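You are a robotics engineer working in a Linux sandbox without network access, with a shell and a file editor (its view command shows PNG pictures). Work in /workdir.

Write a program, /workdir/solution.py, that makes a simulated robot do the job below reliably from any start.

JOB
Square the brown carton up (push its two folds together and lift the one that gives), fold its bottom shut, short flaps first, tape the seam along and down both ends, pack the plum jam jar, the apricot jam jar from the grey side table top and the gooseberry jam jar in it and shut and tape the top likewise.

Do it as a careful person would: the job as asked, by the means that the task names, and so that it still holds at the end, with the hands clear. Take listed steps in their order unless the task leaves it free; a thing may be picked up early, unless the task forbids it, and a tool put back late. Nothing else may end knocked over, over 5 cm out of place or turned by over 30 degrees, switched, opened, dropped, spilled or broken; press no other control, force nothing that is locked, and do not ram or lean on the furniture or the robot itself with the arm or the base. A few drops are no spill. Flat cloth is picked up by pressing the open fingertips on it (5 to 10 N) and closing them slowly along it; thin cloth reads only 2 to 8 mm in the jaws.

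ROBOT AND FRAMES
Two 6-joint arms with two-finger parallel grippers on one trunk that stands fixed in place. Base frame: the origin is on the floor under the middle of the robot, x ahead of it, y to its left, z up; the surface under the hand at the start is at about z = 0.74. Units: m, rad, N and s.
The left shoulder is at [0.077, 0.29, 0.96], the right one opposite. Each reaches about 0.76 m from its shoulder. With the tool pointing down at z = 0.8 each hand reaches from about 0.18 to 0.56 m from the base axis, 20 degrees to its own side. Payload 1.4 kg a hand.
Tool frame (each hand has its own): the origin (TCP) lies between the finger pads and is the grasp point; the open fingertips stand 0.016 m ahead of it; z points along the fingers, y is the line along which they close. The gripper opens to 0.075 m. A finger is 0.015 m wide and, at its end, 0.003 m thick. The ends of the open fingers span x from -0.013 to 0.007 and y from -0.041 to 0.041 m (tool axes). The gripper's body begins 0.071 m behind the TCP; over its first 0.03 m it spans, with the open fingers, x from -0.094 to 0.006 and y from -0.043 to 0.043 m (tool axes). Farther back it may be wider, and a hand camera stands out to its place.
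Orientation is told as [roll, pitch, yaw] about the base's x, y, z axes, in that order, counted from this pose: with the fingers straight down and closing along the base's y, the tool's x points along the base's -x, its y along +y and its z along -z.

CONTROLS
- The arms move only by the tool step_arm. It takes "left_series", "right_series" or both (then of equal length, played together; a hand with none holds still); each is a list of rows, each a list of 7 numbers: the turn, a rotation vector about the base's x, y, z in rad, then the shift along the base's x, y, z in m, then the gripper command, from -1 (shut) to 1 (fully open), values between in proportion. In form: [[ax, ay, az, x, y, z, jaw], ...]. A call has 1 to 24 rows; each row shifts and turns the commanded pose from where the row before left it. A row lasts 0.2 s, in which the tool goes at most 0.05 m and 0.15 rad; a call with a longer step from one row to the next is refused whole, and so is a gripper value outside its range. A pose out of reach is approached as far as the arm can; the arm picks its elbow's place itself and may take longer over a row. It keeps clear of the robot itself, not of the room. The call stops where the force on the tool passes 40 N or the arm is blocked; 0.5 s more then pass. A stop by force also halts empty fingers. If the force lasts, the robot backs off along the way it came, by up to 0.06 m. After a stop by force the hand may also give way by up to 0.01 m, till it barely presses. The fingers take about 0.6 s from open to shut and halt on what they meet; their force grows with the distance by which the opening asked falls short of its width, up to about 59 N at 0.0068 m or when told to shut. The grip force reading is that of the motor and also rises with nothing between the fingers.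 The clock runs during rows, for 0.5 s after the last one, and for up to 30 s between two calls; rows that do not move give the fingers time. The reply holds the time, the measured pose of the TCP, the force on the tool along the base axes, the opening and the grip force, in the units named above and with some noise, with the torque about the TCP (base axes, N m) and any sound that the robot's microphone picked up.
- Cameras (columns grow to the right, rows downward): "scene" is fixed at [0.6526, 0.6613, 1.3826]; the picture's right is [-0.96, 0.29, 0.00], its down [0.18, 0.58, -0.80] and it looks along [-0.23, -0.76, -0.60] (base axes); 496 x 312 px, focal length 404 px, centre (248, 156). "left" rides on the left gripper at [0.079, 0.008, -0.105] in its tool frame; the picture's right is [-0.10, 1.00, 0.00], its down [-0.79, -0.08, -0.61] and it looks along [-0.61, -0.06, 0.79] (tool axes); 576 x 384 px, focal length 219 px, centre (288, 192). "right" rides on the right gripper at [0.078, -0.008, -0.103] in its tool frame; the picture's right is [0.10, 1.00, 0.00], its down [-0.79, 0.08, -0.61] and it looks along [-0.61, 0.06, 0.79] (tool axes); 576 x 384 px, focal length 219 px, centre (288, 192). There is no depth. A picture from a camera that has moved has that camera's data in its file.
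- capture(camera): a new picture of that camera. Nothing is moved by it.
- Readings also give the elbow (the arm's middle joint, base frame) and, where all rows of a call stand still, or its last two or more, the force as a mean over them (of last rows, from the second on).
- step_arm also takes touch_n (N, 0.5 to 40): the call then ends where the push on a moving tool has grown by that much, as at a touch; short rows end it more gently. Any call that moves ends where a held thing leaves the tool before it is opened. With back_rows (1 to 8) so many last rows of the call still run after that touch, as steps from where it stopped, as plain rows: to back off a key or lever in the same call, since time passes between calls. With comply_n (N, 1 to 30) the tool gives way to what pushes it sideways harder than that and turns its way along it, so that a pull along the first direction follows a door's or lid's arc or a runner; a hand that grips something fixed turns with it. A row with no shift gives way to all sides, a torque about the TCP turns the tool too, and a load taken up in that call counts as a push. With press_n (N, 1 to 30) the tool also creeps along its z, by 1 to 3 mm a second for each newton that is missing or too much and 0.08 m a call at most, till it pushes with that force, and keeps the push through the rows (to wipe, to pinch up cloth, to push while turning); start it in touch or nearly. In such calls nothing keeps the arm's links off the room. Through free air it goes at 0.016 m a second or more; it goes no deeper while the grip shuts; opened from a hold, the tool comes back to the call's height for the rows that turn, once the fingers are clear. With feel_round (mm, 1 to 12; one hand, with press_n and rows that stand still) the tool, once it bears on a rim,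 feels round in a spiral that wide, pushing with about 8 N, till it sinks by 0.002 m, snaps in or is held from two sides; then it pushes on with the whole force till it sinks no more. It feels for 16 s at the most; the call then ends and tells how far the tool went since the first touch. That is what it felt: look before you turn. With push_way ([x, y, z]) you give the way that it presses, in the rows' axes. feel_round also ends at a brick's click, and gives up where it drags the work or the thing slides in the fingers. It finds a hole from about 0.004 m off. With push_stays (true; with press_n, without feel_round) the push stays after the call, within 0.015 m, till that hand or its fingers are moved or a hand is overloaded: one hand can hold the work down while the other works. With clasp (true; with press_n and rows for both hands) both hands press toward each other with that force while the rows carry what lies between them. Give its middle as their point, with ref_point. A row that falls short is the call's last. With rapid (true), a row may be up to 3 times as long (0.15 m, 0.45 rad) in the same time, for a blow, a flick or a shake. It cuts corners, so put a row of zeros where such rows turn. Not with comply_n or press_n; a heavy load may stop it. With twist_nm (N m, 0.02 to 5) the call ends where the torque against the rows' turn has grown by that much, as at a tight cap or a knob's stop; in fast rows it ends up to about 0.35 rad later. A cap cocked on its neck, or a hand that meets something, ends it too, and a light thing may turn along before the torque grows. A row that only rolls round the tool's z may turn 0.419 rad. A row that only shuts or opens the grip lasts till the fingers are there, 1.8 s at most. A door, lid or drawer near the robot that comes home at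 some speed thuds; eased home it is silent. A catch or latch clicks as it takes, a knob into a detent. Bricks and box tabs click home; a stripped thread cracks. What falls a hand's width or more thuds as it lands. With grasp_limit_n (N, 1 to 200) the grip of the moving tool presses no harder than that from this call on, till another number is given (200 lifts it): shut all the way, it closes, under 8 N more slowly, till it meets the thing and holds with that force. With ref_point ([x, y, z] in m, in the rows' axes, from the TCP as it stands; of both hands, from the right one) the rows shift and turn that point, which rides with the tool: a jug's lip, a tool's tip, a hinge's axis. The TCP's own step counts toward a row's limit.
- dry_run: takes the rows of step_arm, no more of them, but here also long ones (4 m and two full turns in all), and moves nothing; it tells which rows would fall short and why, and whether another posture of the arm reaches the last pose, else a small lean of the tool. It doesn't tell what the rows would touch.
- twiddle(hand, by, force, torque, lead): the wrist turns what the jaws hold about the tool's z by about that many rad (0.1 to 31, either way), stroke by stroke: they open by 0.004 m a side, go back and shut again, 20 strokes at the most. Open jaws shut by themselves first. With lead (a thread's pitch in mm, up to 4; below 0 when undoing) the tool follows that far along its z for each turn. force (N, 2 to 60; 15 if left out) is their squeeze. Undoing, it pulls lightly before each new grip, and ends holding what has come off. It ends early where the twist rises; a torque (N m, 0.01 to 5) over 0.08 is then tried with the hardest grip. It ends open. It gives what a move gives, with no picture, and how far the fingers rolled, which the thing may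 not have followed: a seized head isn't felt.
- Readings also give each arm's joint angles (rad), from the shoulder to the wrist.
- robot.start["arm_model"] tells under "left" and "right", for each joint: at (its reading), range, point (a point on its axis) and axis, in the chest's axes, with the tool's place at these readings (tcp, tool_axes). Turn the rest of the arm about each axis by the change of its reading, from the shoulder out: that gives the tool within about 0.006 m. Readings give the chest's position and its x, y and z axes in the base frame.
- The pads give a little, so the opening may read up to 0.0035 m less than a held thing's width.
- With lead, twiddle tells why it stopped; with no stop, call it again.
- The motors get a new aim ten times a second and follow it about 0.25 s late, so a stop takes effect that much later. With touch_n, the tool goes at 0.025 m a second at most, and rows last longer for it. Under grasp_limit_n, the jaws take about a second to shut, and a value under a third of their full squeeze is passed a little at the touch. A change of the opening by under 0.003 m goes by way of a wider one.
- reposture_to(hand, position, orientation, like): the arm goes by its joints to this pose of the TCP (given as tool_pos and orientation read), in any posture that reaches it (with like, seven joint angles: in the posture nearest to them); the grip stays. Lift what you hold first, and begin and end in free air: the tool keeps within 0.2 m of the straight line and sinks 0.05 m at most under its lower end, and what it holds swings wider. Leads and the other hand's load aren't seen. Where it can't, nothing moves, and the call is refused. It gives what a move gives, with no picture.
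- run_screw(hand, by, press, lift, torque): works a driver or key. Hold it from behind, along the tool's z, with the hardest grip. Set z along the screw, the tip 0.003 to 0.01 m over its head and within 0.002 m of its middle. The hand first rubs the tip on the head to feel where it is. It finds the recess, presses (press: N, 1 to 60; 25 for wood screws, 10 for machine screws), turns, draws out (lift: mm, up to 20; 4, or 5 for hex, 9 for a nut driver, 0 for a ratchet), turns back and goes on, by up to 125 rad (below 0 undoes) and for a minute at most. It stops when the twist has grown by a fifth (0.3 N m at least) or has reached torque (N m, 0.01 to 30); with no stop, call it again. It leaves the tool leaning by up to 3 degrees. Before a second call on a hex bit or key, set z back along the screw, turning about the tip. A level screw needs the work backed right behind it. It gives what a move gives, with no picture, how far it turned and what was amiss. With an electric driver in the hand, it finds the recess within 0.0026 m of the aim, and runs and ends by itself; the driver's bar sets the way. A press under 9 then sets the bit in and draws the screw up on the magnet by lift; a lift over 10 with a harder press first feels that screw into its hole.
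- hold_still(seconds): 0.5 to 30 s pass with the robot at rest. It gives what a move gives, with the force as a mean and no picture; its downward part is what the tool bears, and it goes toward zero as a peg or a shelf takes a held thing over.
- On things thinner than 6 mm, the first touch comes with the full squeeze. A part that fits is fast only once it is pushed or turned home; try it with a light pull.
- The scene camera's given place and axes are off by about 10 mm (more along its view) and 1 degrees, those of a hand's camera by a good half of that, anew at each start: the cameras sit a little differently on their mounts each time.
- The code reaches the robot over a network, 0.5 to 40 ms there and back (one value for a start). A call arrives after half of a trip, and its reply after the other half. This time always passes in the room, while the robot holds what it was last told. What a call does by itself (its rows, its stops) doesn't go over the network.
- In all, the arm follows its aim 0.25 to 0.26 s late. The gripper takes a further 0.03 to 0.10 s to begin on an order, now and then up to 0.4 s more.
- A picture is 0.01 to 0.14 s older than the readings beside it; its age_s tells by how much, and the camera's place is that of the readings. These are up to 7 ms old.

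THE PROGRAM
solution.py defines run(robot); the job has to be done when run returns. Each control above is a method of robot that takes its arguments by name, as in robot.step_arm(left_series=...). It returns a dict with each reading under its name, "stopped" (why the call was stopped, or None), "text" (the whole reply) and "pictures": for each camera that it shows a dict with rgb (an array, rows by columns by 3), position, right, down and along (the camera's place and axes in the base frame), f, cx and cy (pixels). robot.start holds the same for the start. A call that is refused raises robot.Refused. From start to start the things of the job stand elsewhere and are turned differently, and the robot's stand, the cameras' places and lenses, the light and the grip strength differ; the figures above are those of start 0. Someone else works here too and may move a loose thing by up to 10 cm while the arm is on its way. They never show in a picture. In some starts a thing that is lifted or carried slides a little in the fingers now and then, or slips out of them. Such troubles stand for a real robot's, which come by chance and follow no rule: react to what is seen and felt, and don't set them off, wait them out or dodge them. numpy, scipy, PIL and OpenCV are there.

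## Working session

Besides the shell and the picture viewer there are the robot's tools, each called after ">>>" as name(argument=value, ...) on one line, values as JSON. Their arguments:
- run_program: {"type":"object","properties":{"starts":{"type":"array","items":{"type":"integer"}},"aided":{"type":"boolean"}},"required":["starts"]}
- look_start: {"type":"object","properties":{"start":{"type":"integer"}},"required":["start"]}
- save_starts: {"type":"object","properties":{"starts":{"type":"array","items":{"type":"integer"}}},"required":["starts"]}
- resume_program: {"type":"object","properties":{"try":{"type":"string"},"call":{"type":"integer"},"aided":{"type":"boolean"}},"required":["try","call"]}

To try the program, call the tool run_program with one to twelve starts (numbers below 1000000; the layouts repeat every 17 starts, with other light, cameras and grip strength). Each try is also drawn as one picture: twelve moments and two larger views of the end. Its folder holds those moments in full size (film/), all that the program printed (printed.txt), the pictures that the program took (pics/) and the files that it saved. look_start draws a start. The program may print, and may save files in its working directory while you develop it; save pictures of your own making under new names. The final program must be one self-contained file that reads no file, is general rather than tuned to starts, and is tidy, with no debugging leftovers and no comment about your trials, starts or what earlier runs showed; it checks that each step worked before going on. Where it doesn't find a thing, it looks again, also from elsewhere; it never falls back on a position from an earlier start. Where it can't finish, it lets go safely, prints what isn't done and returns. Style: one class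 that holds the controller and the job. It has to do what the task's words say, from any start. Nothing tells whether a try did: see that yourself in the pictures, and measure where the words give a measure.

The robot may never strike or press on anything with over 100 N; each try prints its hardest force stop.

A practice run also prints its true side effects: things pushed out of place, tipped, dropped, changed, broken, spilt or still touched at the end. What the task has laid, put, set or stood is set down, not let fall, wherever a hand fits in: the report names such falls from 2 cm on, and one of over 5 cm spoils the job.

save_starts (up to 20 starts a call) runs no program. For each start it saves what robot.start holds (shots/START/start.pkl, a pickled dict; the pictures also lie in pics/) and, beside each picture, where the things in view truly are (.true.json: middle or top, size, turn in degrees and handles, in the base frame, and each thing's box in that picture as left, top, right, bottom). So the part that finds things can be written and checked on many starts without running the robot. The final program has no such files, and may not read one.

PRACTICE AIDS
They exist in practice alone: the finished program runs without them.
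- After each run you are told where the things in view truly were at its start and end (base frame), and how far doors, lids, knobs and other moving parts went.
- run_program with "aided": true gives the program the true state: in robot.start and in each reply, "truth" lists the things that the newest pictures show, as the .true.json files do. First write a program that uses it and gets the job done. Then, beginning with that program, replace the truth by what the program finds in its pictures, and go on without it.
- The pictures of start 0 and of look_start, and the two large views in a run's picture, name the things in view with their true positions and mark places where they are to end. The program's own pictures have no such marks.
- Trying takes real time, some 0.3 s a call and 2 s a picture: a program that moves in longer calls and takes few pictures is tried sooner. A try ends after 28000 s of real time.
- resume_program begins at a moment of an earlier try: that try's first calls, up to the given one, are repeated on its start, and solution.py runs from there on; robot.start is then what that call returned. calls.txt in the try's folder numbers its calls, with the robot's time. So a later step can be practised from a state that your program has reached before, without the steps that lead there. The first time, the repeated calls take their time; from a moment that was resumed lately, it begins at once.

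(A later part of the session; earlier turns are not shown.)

View /workdir/runs/081_start34/film.png

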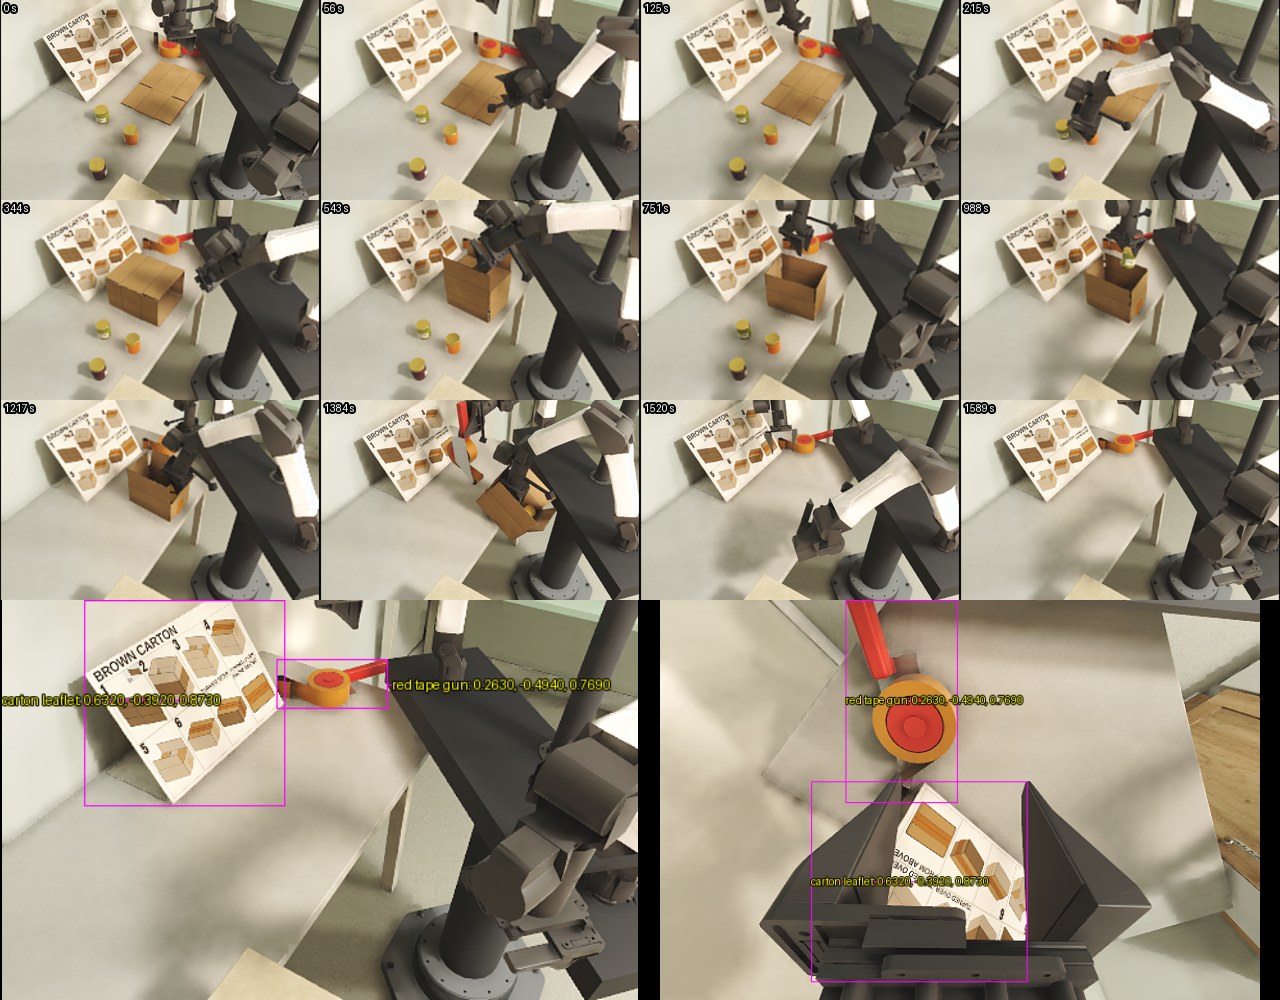

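```bash
cd /workdir && wc -l src/*.py && cat src/ca_sight.py
```

```text
   225 src/a_geometry.py
   250 src/b_things.py
   484 src/c_motion.py
   248 src/ca_sight.py
   213 src/d_carton.py
   202 src/e_flaps.py
   159 src/f_tape.py
   133 src/g_jars.py
   103 src/h_layout.py
   103 src/k_job.py
  2120 total

    # ------------------------------------------------------------ finding things

    def spot_flat(self, views):
        """Search the table for the flat carton, a tan sheet with something else all round. Tells whether it showed."""
        x, y, angle = grid(np.arange(0.1, 0.75, 0.02), np.arange(-0.55, 0.55, 0.02), np.arange(0, 2.8, 0.14))
        middles, axes = np.column_stack([x, y, TABLE + 0 * x]), turn(angle[:, None] * UP) * (1, -1, 1)
        sheet = np.transpose(grid(np.linspace(-0.155, 0.155, 6), np.linspace(-0.103, 0.103, 4), [0.01]))
        beside = np.vstack([np.transpose(grid(np.linspace(-0.15, 0.15, 4), (-0.135, 0.135), [0.0])),
                            np.transpose(grid((-0.187, 0.187), np.linspace(-0.1, 0.1, 3), [0.0]))])
        inner, outer = (sum(votes(v, 'card', middles[:, None] + marks @ np.swapaxes(axes, 1, 2)) for v in views) for marks in (sheet, beside))
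        i = np.argmax(inner - 0.7 * outer)
        self.origin, self.axes, self.opening = middles[i] + 0.07 * axes[i, :, 0], axes[i], FLAT; print('spot flat %.2f %.2f'%(inner[i],outer[i]))
        return inner[i] > 0.4 and outer[i] < 0 and self.fit_carton(views) > 0.85

    def spot_leaflet(self, views):
        """Search behind the flat carton for the leaflet, by its drawings. Tells whether it showed."""
        def match(feet, angles):
            axes = np.swapaxes(turn(angles[..., None] * UP), -1, -2)
            return sum(votes(v, 'card', feet[..., None, :] + DRAWINGS @ axes)
                       - 0.7 * votes(v, 'card', feet[..., None, :] + PAPER @ axes) for v in views)

        along, behind, angle = grid(np.arange(-0.35, 0.25, 0.015), np.arange(0.08, 0.36, 0.015), np.arange(-0.6, 0.61, 0.08))
        feet, angle = self.origin + np.column_stack([along, behind, 0 * along]) @ self.axes.T, angle + bearing(-self.axes[:, 0])
        i = match(feet, angle).argmax()
        score, x = climb(lambda x: match(feet[i] + np.r_[x[:2], 0], angle[i] + x[2]), vec(0.01, 0.01, 0.05), self.random, 0.1)
        self.note_leaflet(feet[i] + np.r_[x[:2], 0], turn((angle[i] + x[2]) * UP)); print('spot leaflet %.2f'%score)
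        return score > 0.7

    def spot_edge(self, views):
        """Find the table's near edge: the line before the leaflet at which the pale top ends in most views."""
        foot, axes = self.leaflet
        depth, slope = grid(np.arange(0.26, 0.46, 0.002), np.arange(-0.1, 0.101, 0.01))
        x, score = np.linspace(-0.45, 0.3, 50), 0
        lines = foot + x[:, None] * axes[:, 0] + (slope[:, None] * x - depth[:, None])[..., None] * axes[:, 1]
        for view in views:
            pixels = np.array([project(view, lines + side * axes[:, 1]) for side in (0.003, -0.003)])
            grey, strength = sample(view['grey'], pixels) + 1, sample(view['strength'], pixels)
            plain = in_sight(view, pixels).all(0) & (grey[0] > 80) & (grey[1] > 55) & (strength[0] < 0.16)
            score += (plain * np.minimum(np.abs(np.log(grey[0] / grey[1])) + strength[1] - strength[0], 0.2)).mean(1)
        i = score.argmax(); print('edge %.3f %.2f %.2f'%(depth[i],slope[i],score[i]))
        A = turn(slope[i] * UP) @ axes
        self.note_edge(foot - depth[i] * axes[:, 1] - 0.39 * A[:, 0], A)

    def find_counter(self):
        """Find the counter's face: of the lines along it that show from all sides, the nearest."""
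        corner, axes = self.edge
        top = corner + (COUNTER - TABLE) * UP
        back, slope = grid(np.arange(0, 0.14, 0.002), np.arange(-0.06, 0.061, 0.015))
        y, views, scores = np.linspace(-0.05, -0.25, 40), [], []
        lines = top + (slope[:, None] * y - back[:, None])[..., None] * axes[:, 0] + y[:, None] * axes[:, 1]
        for _ in range(3):
            views.append(self.look_at('left', disc(top + axes @ vec(-0.06, -0.12, 0), 0.1, 8), views))
            pixels = np.array([project(views[-1], lines + side * axes[:, 0]) for side in (-0.003, 0.003)])
            grey, strength = sample(views[-1]['grey'], pixels) + 1, sample(views[-1]['strength'], pixels)
            plain = in_sight(views[-1], pixels).all(0) & (grey[0] > 80)
            scores.append((plain * np.minimum(np.abs(np.log(grey[0] / grey[1])) + np.abs(strength[1] - strength[0]), 0.2)).mean(1))
        score = np.median(scores, 0); print('counter',f(np.max(scores,1),2),'%.2f'%score.max(),back[score.argmax()])
        if score.max() > 0.08:
            self.note_edge(corner - back[score > 0.8 * score.max()].min() * axes[:, 0], axes)

    def spot_gun(self, views):
        """Search the table for the tape gun, by its red hub and handle. Tells whether it showed."""
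        x, y = grid(np.arange(-0.1, 0.8, 0.008), np.arange(-0.8, 0.8, 0.008))
        hubs = np.column_stack([x, y, GUN_LEVEL + 0.025 + 0 * x])
        hubs = hubs[np.abs(((hubs - self.leaflet[0]) @ self.leaflet[1])[:, 1] + 0.12) < 0.27]
        red = sum(votes(v, 'red', hubs[:, None] + disc(0, 0.024, 8)) for v in views)
        orange = sum(votes(v, 'apricot', hubs[:, None] + disc(0, 0.046, 8)) for v in views)
        hub = hubs[np.minimum(red, 2 * orange).argmax()]
        axes = turn(np.arange(0, 2 * np.pi, 0.08)[:, None] * UP)
        middles = hub - axes @ ROLL - 0.025 * UP
        handles = middles[:, None] + np.linspace((-0.14, -0.018, 0.012), (-0.035, -0.018, 0.012), 8) @ np.swapaxes(axes, 1, 2)
        i = sum(np.maximum(votes(v, 'red', handles), 0) for v in views).argmax()

        def placed(x):
            A = turn(x[2] * UP) @ axes[i]
            return hub + np.r_[x[:2], -0.025] - A @ ROLL, A

        def parts(x):
            middle, A = placed(x)
            return [middle + part @ A.T for part in RED_PARTS]

        x = climb(lambda x: covered(views, 'red', parts(x)), vec(0.006, 0.006, 0.06), self.random)[1]
        sure = [agreement(views, 'red', [part]) for part in parts(x)]; self.sure=sure
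        if sure[0] > 0.75:
            self.note_gun(*placed(x))
        return min(sure) > 0.75

    def spot_jar(self, name, views):
        """Search the table for a standing jar: a yellow lid over jam of its colour. Tells whether it showed."""
        x, y = grid(*[np.arange(-0.8, 0.8, 0.007)] * 2)
        feet = self.leaflet[0] + np.column_stack([x, y, 0 * x])[np.abs(y + 0.12) < 0.27] @ self.leaflet[1].T
        for other in set(self.jars) - {name}:
            feet = feet[np.linalg.norm(feet - self.jars[other], axis=1) > 0.035]
        lid = sum(votes(v, 'lid', feet[:, None] + disc((JAR_HEIGHT - 0.002) * UP, 0.017, 8)) for v in views)
        feet, lid = feet[lid > 0.4], lid[lid > 0.4]
        jam = np.array([agreement(views, name, [np.vstack([disc(foot + z * UP, JAR_RADIUS, 8) for z in (0, 0.05)])]) for foot in feet])
        jam = np.minimum(jam, 0.3) + 0.12 * (np.linalg.norm(feet - self.jars.get(name, 0), axis=1) < 0.025)
        if max(jam, default=0) < 0.1:
            return False
        foot = feet[np.argmax(lid * jam)]; self.sure=(lid[np.argmax(lid*jam)],max(jam))
        shape = np.vstack([disc(z * UP, LID_RADIUS, 24) for z in (JAR_HEIGHT - LID_HEIGHT, JAR_HEIGHT)])
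        glancing = [v for v in views if unit(v['place'] - foot - JAR_HEIGHT * UP)[2] < 0.35]

        def score(by):
            return covered(views, 'lid', [foot + by + shape]) - covered(glancing, 'lid', [foot + by + shape[24:]]) - 2e6 * by[2] ** 2

        by = climb(score, vec(0.006, 0.006, 0.003), self.random)[1]
        if agreement(views, 'lid', [foot + by + shape]) < 0.6:
            return False
        self.note_jar(name, foot + by)
        return True

    def unmasked(self, view):
        """The view without the word of the pixels that may show the counter, whose wood has the card's colour."""
        if self.edge is None:
            return view
        corner, axes = self.edge
        image, place = evidence(view, 'card'), (view['place'] - corner) @ axes
        way = rays(view, np.dstack(np.meshgrid(*map(np.arange, image.shape[::-1])))) @ axes
        hit = place + way * (-place[0] / np.minimum(way[..., :1], -1e-6))
        image[(hit[..., 1] < 0.02) & (np.abs(hit[..., 2] + 0.3) < 0.47) & (way[..., 0] < 0)] = 0
        return view

    def fit_carton(self, views):
        """Fit the carton's place, its squareness and, if it stands, its upper flaps to views. Returns how well they agree."""
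        middle, axes, opening, flaps = self.middle(), self.axes, self.opening, dict(self.flaps)
        free = [(wall, 'top' if axes[2, 1] > 0 else 'bottom') for wall in WALLS] if abs(axes[2, 1]) > 0.7 else []

        def pieces(x):
            self.opening = opening + x[3] if min(opening, opening + x[3]) > 0.12 else FLAT
            self.flaps.update({name: min(flaps.get(name, 0.0) + change, np.pi / 2) for name, change in zip(free, x[4:])})
            self.axes, self.origin = turn(x[2] * UP) @ axes, np.zeros(3)
            corners = self.corners()
            self.origin = np.r_[(middle - self.middle())[:2] + x[:2], TABLE - corners[:, 2].min()]
            return (self.origin + corners).reshape(-1, 8, 3)

        def score(x):
            seen = covered(views, 'card', pieces(x))
            return seen - 800 * np.abs(x[4:]).sum() - 1000 * self.square * np.log1p(((self.opening - SQUARE) / 0.03) ** 2)

        x, steps = np.zeros(4 + len(free)), vec(0.012, 0.012, 0.08, 0.08, *[0.2] * len(free))
        x[:4] = climb(lambda pose: score(np.r_[pose, x[4:]]), steps[:4], self.random, 0.15)[1]
        for k, name in enumerate(free, 4):
            x = max([x] + [np.r_[x[:k], a - flaps.get(name, 0.0), x[k + 1:]] for a in np.arange(-0.35, 1.6, 0.12)], key=score)
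        x = x + climb(lambda more: score(x + more), 0.4 * steps, self.random, 0.06)[1]
        return agreement(views, 'card', pieces(x))

    def spot_carton(self, views):
        """Find the carton near where it should be, else lying in any way within a hand's length. Tells whether it showed."""
        origin, axes, opening, flaps, middle = self.origin, self.axes, self.opening, dict(self.flaps), self.middle()
        sure = self.fit_carton(views); print('     fit %.3f'%sure)
        if sure > 0.92:
            return True
        faces = [axes[:, 1], -axes[:, 1]] + [self.panel(wall)[1][:, 2] for wall in WALLS]
        ways = [(face, opening) for face in faces] if self.square else [(UP, a) for a in (FLAT, 0.4, 0.9, 1.5)]
        x, y, angle = grid(*[np.arange(-0.12, 0.121, 0.03)] * 2, np.arange(-1.5, 1.6, 0.3) if self.square else (-0.5, -0.25, 0, 0.25, 0.5))
        shifts, turns, fits = np.column_stack([x, y, 0 * x]) + middle, turn(angle[:, None] * UP), []
        for up, self.opening in ways:
            self.flaps, self.origin = dict(flaps), np.zeros(3)
            self.axes = turn(np.arccos(np.clip(up[2], -1, 1)) * unit(np.cross(up + 1e-6 * axes[:, 0], UP))) @ axes
            corners = self.corners() - self.middle()
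            shifts[:, 2] = TABLE - corners[:, 2].min()
            hull = corners[ConvexHull(corners).vertices]
            i = np.argmax([covered(views, 'card', [shift + hull @ M.T]) for shift, M in zip(shifts, turns)])
            self.origin, self.axes = shifts[i] - turns[i] @ self.middle(), turns[i] @ self.axes
            sure = self.fit_carton(views)
            fits.append((covered(views, 'card', self.corners().reshape(-1, 8, 3)) * (sure > 0.92), self.origin, self.axes, self.opening, self.flaps)); print('     class',f(up),'%.2f %.3f %d'%(self.opening,sure,fits[-1][0]))
        score, *state = max(fits, key=lambda fit: fit[0])
        self.origin, self.axes, self.opening, self.flaps = state if score > 0 else (origin, axes, opening, flaps)
        return score > 0

    def seek(self, what, spot, marks, hands):
        """Look for a thing where it should be; failing that, from other places and with the scene camera."""
        views = []
        for hand in hands * (6 // len(hands)):
            if len(views) == 4:
                spot([self.look('scene')])
            wider = 0.06 * disc(0, 1, 4)[:, None] * (len(views) >= 2)
            views.append(self.look_at(hand, np.vstack(marks() + wider), views[-3:]))
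            if len(views) >= len(hands) and spot(views[-2:]):
                return
        raise Unfinished(f'{what} is not to be seen')

    def refind_carton(self, hands=HANDS):
        self.seek('the carton', self.spot_carton, lambda: self.corners()[::5], hands)

    def refind_gun(self):
        self.seek('the tape gun', self.spot_gun, lambda: self.gun[0] + GUN_BALLS[:, :3] @ self.gun[1].T, ('right',))

    def refind_jar(self, name, hand):
        """Look for a jar, first from where the hand is. Returns how far it is from where it was."""
        was = self.jars.get(name, self.leaflet[0] + self.leaflet[1] @ vec(-0.35, -0.18, 0))
        if not self.spot_jar(name, [self.look(hand)]):
            self.seek(f'the {name} jar', lambda views: self.spot_jar(name, views),
                      lambda: disc(self.jars.get(name, was) + 0.03 * UP, 0.08, 6), (hand, OTHER[hand]))
        return np.linalg.norm((self.jars[name] - was)[:2])

    def confirm(self, what, hand, colour, pieces, strays):
        """Make sure, just before the touch, that a thing has not been moved."""
        view = self.look(hand)
        values = evidence(view, colour)[outline(view, pieces) > 0]; print('     confirm',what,hand,len(values),'%.2f'%(np.sum(values<-0.5)/(np.sum(np.abs(values)>0.5)+200)))
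        if np.sum(values < -0.5) > strays * (np.sum(np.abs(values) > 0.5) + 200):
            raise Slipped(f'{what} is not where it was')

    def confirm_carton(self, hand):
        self.confirm('the carton', hand, 'card', self.corners().reshape(-1, 8, 3), 0.2)

    def confirm_gun(self, hand):
        self.confirm('the tape gun', hand, 'red', [self.gun[0] + part @ self.gun[1].T for part in RED_PARTS], 0.4)

    def find_things(self):
        """Find the carton and the leaflet roughly, calibrate the arms on the carton, then find all things well."""
        self.origin, self.obstacles = None, {'unseen': lambda P: P[..., 2] - TABLE - 0.18}
        views = [coloured(self.raw_view(self.robot.start, 'scene'))] if self.reply is self.robot.start else [self.look('scene')]
        for hand, side in product(HANDS * 2, (-0.2, 0.2)):
            if any(self.spot_flat([v]) for v in views[::-1]) and any(self.spot_leaflet([v]) for v in views[::-1]):
                break
            self.origin = None
            self.park(OTHER[hand])
            views += [self.look_at(hand, disc(vec(0.45, side, TABLE), 0.2, 8), views), self.look('scene')]
        else:
            self.origin = None
            raise Unfinished('the carton and its leaflet are not to be seen')
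        self.obstacles['unseen'] = lambda P: np.minimum(P[..., 2] - TABLE - 0.065, self.obstacles['leaflet'](P) - 0.02)
        self.park('left')
        close = []
        for hand in ('right', 'left'):
            close += self.survey(hand, 8)
            self.park(hand)
        agreeing = np.reshape(self.calibrate(close), (2, -1)); print('calib',f(agreeing[0]),f(agreeing[1]))
        if np.sort(agreeing)[:, 2].min() < 40:
            raise Unfinished('the views of the flat carton do not agree')
        close = [self.placed(view, self.errors[view['name']]) for view in close]
        self.spot_leaflet(close)
        self.spot_edge(close)
        views = [views[0], self.look('scene')]
        if not any(self.spot_gun(some) for some in (close, views)) and self.gun is None:
            self.note_gun(self.leaflet[0] + self.leaflet[1] @ vec(0.33, -0.15, GUN_LEVEL - TABLE), self.leaflet[1])
        for name in JARS:
            if not any(self.spot_jar(name, some) for some in (close, views)):
                self.refind_jar(name, 'left')
        self.refind_gun()
        self.find_counter()
        self.park('left')
        del self.obstacles['unseen']
        self.note_strip()
        self.plan_station()
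```

```bash
cd /workdir && cat src/k_job.py && cat src/f_tape.py
```

```text
    # ------------------------------------------------------------ the job

    def nearer(self, point):
        return min(HANDS, key=lambda hand: np.linalg.norm(self.aimed(hand)[0] - point))

    def recover(self, hands=HANDS):
        """Get clear after a step that failed, and set down what is held. Both hands stop pushing at once."""
        for hand in hands:
            if self.held[hand] and self.held[hand]['name'] == 'carton':
                self.let_go(hand)
            self.aim[hand], self.trim[hand] = self.joints(hand), np.zeros(6)
        self.stay(3, pushes={hand: np.zeros(3) for hand in hands})
        for hand in hands:
            self.withdraw(hand)
        self.idle = {hand for hand in hands if not self.held[hand]}
        for hand in hands:
            if self.held[hand]:
                self.put_back(hand)

    def persist(self, step, look, tries=3, hands=HANDS):
        """Do a step. If it fails, get clear, look at how things are now and do it again."""
        for attempt in range(tries):
            try:
                if attempt:
                    self.recover(hands)
                    look()
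                return step()
            except Unfinished as trouble:
                if attempt == tries - 1:
                    raise
                print(f'Trying again: {trouble}.'); self.trouble(trouble)

    def stand_at_station(self, end, within=0.012):
        """Stand the carton with one end up where both hands can work on it."""
        for _ in range(5):
            upright = self.axes[2, 1] * (1 if end == 'top' else -1)
            askew = (bearing(self.axes[:, 0]) - self.station[1] + np.pi / 2) % np.pi - np.pi / 2
            if upright > 0.9 and np.linalg.norm((self.middle() - self.station[0])[:2]) < within and abs(askew) < 5 * within:
                return
            if upright < -0.9:
                self.turn_over()
            else:
                self.carry_carton(end, *self.station)
            self.refind_carton()
        raise Unfinished(f'the carton could not be stood {end} up')

    def shut_and_tape(self, end):
        """Fold the flaps of one end, short ones first, and tape the seam. Over the jars only one short flap can be folded deep."""
        folded = {hand: self.flaps.get(name, 0) > 0.45 for hand, name in self.upper_flaps()[1].items()}
        if not any(folded.values()):
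            self.stand_at_station(end, 0.025)
            self.fold_short()
            self.refind_carton(); self.ck('short')
            for hand in ('right',) if self.packed else ('right', 'left'):
                self.park('left')
                self.overfold(self.upper_flaps()[0][hand])
                self.refind_carton()
        self.persist(self.ready_gun, self.refind_gun); self.ck('overfolded')
        self.fold_long(self.upper_flaps()[0]['left'] if self.packed and not folded['left'] else None)
        self.refind_carton(('right', 'right')); self.ck('long')
        self.persist(self.take_gun, self.ready_gun, hands=('right',))
        self.tape_seam()
        self.put_back('right'); self.ck('laid')
        self.check_tape()

    def refind_for_packing(self, name):
        self.refind_carton()
        if name not in self.packed:
            self.refind_jar(name, self.nearer(self.jars[name]))

    def steps(self):
        """The job's steps: what each is called, the step itself, how to look before another try, and how many tries it has."""
        return [('finding the things', self.find_things, lambda: None, 3),
                ('turning the tape gun to hand', self.ready_gun, self.refind_gun, 3),
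                ('squaring the carton', self.square_up, self.refind_carton, 6),
                ('standing it bottom up', partial(self.stand_at_station, 'bottom'), self.refind_carton, 4),
                ('shutting and taping the bottom', partial(self.shut_and_tape, 'bottom'), self.refind_carton, 5),
                ('turning the carton over', partial(self.stand_at_station, 'top'), self.refind_carton, 4),
                *[(f'packing the {name} jam jar', partial(self.pack_jar, name), partial(self.refind_for_packing, name), 6)
                  for name in JARS],
                ('looking at the packed carton', self.refind_carton, lambda: None, 2),
                ('shutting and taping the top', partial(self.shut_and_tape, 'top'), self.refind_carton, 5)]

    def work(self):
        """Do the job. Where it can't be finished, let go safely and tell what is left."""
        steps = self.steps()
        try:
            while steps:
                self.persist(*steps[0][1:]); self.ck(steps[0][0])
                del steps[0]
            print(f'Done: the carton holds {len(self.packed)} jars and is taped at both ends.')
        except (Unfinished, self.robot.Refused) as trouble:
            print(f'Stopped: {trouble}. Not done: {", ".join(step[0] for step in steps)}.'); self.trouble(trouble)
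        for finish in [self.recover] * bool(steps) + [partial(self.park, hand) for hand in HANDS]:
            try:
                finish()
            except (Unfinished, self.robot.Refused) as trouble:
                print(f'The hands may not be clear: {trouble}.')


def run(robot):
    CartonPacker(robot).work()

    # ------------------------------------------------------------ the tape gun

    def note_gun(self, middle, axes):
        self.gun = middle, axes
        self.obstacles['gun'] = lambda P: gun_distance((P - middle) @ axes)

    def gun_grips(self, middles, axes):
        """Poses over and round the handle of a gun that lies in any number of ways."""
        return (middles + axes @ GUN_GRIP)[:, None] + vec(0.07, 0)[:, None] * UP, (axes @ GUN_IN_TOOL)[:, None]

    def ready_gun(self):
        """Drag the gun by its roll till it lies out of the way, with its handle handy."""
        for _ in range(4):
            self.refind_gun()
            middle, axes = self.gun
            roll, outline = middle + axes @ ROLL, (GUN_BALLS[:, :3] - ROLL) @ axes.T
            x, y, angle = grid(np.arange(-0.15, 0.16, 0.03), np.arange(-0.15, 0.16, 0.03), np.arange(-1.95, 2, 0.15))
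            by = np.column_stack([x, y, 0 * x])
            share = np.linspace(0.2, 1, 5)[:, None, None]
            swept = (roll + share * by)[:, :, None] + outline @ np.swapaxes(turn(share * angle[:, None] * UP), -1, -2)
            room = np.min([distance(swept) for name, distance in self.obstacles.items() if name != 'gun'], 0) - GUN_BALLS[:, 3]
            apart = (self.carton_distance(swept) - GUN_BALLS[:, 3]).min(2)
            cost = 3 * np.hypot(x, y) + 0.15 * np.abs(angle) + 10 * np.maximum(0.06 - apart[-1], 0)
            cost += 10 * np.maximum(0.16 - (self.off_station(swept[-1]) - GUN_BALLS[:, 3]).min(1), 0)
            cost += 9 * ((room.min((0, 2)) < 0.015) | (apart.min(0) < 0.02) | (self.inside_strip(roll + by) < 0.04))
            cost += 30 * np.maximum(0.015 - (trunk_distance(swept[-1] + 0.07 * UP) - GUN_BALLS[:, 3]).min(1), 0)
            cost -= 0.5 * (np.hypot(x, y) + np.abs(angle) < 0.01)
            turned = turn(angle[:, None] * UP) @ axes
            i = self.choose('the tape gun', 'right', *self.gun_grips(roll + by - turned @ ROLL, turned), cost, 0.056, ignore=['gun', 'arm'])
            if np.hypot(x[i], y[i]) + abs(angle[i]) < 0.01:
                return
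            self.drag('gun', roll + 0.025 * UP, by[i], angle[i], 4.0, 0.05, pinch=True)
            self.note_gun(roll + by[i] - turned[i] @ ROLL, turned[i])
        raise Unfinished('the tape gun could not be turned to hand')

    def take_gun(self):
        """Grip the lying gun by its handle and lift it."""
        def grip():
            return self.gun[0] + self.gun[1] @ GUN_GRIP, self.gun[1] @ GUN_IN_TOOL.T

        was, R = grip()
        self.travel('right', was + 0.07 * UP, R, jaw=0.5)
        if not self.spot_gun([self.look('right')]):
            self.confirm_gun('right')
        p, R = grip(); print('     regrip',f((p-was)*1000,1))
        if np.linalg.norm(p - was) > 0.02:
            raise Slipped('the tape gun is not where it was')
        self.go(right=[(p + 0.05 * UP, R), (p, R)], step=0.012)
        self.settle('right')
        self.stay(6, jaws={'right': -1.0}); self.show('right')
        if not 0.016 < self.width('right') < 0.03:
            raise Slipped('the fingers missed the handle of the tape gun')
        middle, roller = (GUN_IN_TOOL @ (point - GUN_GRIP) for point in (vec(0.03, -0.005, 0), ROLLER))
        self.take_up('right', 'gun', 4.0, middle, roller, np.column_stack([(GUN_BALLS[:, :3] - GUN_GRIP) @ GUN_IN_TOOL.T, GUN_BALLS[:, 3]]))
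        self.shift('right', 0.06 * UP, step=0.008)

    def gun_pose(self, roller, way, lean):
        """Tool pose with the roller at a place and the gun's handle raised by lean from the way it is drawn."""
        R = frame(np.cross(UP, way), x=-np.cos(lean) * way - np.sin(lean) * UP) @ GUN_IN_TOOL.T
        return roller - R @ self.held['right']['point'], R

    def roller(self):
        p, R = self.pose('right')
        return p + R @ self.held['right']['point']

    def plan_steadying(self, top, way, gun_postures):
        """Poses that bring one pad of the left hand down on the far flap, clear of the passing gun."""
        across = np.cross(way, UP)
        azimuth, tilt, roll, along = grid(bearing(-across) + np.arange(-0.2, 0.91, 0.1), np.arange(0.6, 1.15, 0.1),
                                          (-np.pi / 2, np.pi / 2), (0.0, 0.02, 0.04, 0.06, 0.075))
        R = leaning(azimuth, tilt, roll)
        upper = np.sign(R[:, 2, 1, None]) * Y * 0.0375
        p = top + along[:, None] * way + 0.052 * across - spin(R, TIP + upper)
        lower = (p + spin(R, TIP - upper * 1.1) - top) @ across - 0.01 * np.abs(R[:, :, 0] @ across)
        p = np.repeat(p[:, None], len(gun_postures), 1)
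        i = self.choose('the far flap, beside the gun,', 'left', p, R[:, None], 9 * (lower < SHORT / 2 + CARD + 0.004) + 3 * np.abs(along - 0.04), 0.075, 0.02,
                        ignore=['carton'], other=gun_postures)
        print('steady',f(np.r_[azimuth[i]-bearing(-across),tilt[i],roll[i],along[i],lower[i]],3))
        return [(p[i, 0] + 0.02 * UP + 0.012 * across, R[i]), (p[i, 0] + 0.008 * UP, R[i]), (p[i, 0], R[i])]

    def tape_seam(self):
        """Draw one strip up the end wall, along the seam and down the other end wall."""
        top, way = self.seam()
        radius, half, press = ROLLER_RADIUS, LONG / 2 + CARD, 6.0

        def pose(x, z, lean):
            return self.gun_pose(top + x * way + z * UP, way, np.radians(lean))

        def draw(x, z, lean, push=None, step=0.005, rest=0, counter=None):
            pushes = {} if push is None else {'right': push[0] * way + push[1] * UP}
            paths = {'right': [pose(x, z, lean)]}
            if counter is not None:
                pushes['left'], paths['left'] = counter[0] * way + counter[1] * UP, [self.aimed('left')]
            self.go(**paths, step=step, swing=0.05, pushes=pushes, rest=rest); Taper(self,top,way).rep('%d %d'%(x*1000,z*1000))
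            return (self.roller() - top) @ way, (self.roller() - top) @ UP

        ahead = [(-0.03, radius, 90), (0.01, radius, 80), (0.05, radius, 68), (half, radius, 50), (half + radius, -0.04, 46), (half + 0.045, -0.03, 59)]
        steadying = self.plan_steadying(top, way, np.array([self.posture('right', *pose(*a)) for a in ahead]))
        start = -half - radius
        self.travel('right', *pose(start - 0.02, -0.05, 97))
        draw(start - 0.006, -0.05, 97)
        self.settle('right')
        for start in start + vec(0, 0.006, 0.012, 0.018):
            draw(start, -0.05, 97, (press, 0), rest=4, counter=(-2, -19))
            if self.exerted('right') @ way > 0.6 * press:
                break
        self.heard.clear()
        wall = draw(start, -0.003, 97, (press, 1))[0]
        if 'rip' not in self.heard:
            draw(wall - 0.03, -0.003, 97, (0, 0), counter=(0, -12))
            raise Unfinished('the tape did not catch on the end wall')
        self.heard.clear()
        half += min(wall + half + radius - 0.005, 0)
        draw(wall + 0.002, radius + 0.008, 97, (1.2, 0), 0.003)
        edge = wall + radius - 0.004
        draw(edge + 0.006, radius + 0.008, 97, (0.3, 0), 0.003, counter=(0, -12))
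        draw(edge + 0.008, radius, 97, (0.3, -press), 0.002)
        level = draw(-0.03, radius, 90)[1]; self.ck('half')
        self.shift('left', -0.04 * self.aimed('left')[1][:, 2], step=0.008, pushes={'left': np.zeros(3)})
        self.travel('left', *steadying[0], jaw=1.0)
        self.go(left=steadying[1:], step=0.004)
        self.stay(3, pushes={'left': -11 * UP})
        x = draw(half - 0.022, level, 54)[0]
        x = draw(2 * half - 0.032 - x, level, 50)[0]; self.ck('edge')
        torn = 'snap' in self.heard
        draw(x, level, 50, (0, -0.5), rest=2)
        wall = half + radius - 0.003
        draw(wall + 0.007, level, 48, (0, 0), 0.003)
        draw(wall + 0.007, -0.012, 46, (0, 0), 0.003)
        self.settle('right', within=0.002)
        draw(wall, -0.014, 46, (-press, -0.5), 0.001, rest=2, counter=(3, -12))
        draw(wall, -0.053, 47, (-press, -1)); self.ck('down')
        draw(wall, -0.055, 59, (-0.8 * press, -1))
        draw(wall + 0.002, -0.055, 59, (0, 0), 0.002, rest=2, counter=(0, -11))
        draw(wall + 0.035, -0.03, 59)
        self.go(left=steadying[1::-1], step=0.006, pushes={'left': np.zeros(3)})
        self.park('left')
        self.go(right=[pose(wall + 0.03, 0.05, 59), pose(0.0, 0.06, 65)], step=0.012, swing=0.05)
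        if torn:
            raise Unfinished('the tape was cut on the way')

    def check_tape(self):
        """Look at both ends: the strip has to show along the seam and down the end wall."""
        way = self.seam()[1]
        views = [self.look_at(hand, self.corners()[::5], facing=-SIDE[hand] * way) for hand in HANDS]
        if not self.spot_carton(views):
            self.refind_carton()
        top, way = self.seam()
        across = np.cross(way, UP)
        seam = np.fmax(*(contrast(view, top + np.linspace(-0.09, 0.09, 10)[:, None] * way, across) for view in views)); print('     tape seam',f(seam*100))
        bare = np.sum(seam < 0.08) >= 4
        for view in views:
            end = -SIDE[view['name']] * way
            corner = top + (LONG / 2 + CARD) * end; print('     tape wall %.2f'%(unit(view['place'] - corner) @ end),f(100*contrast(view, corner - vec(0.012, 0.022)[:, None] * UP, across)))
            if unit(view['place'] - corner) @ end > 0.35:
                bare |= np.all(contrast(view, corner - vec(0.012, 0.022)[:, None] * UP, across) < 0.07)
        if bare:
            raise Unfinished('the tape does not lie as it should')
```

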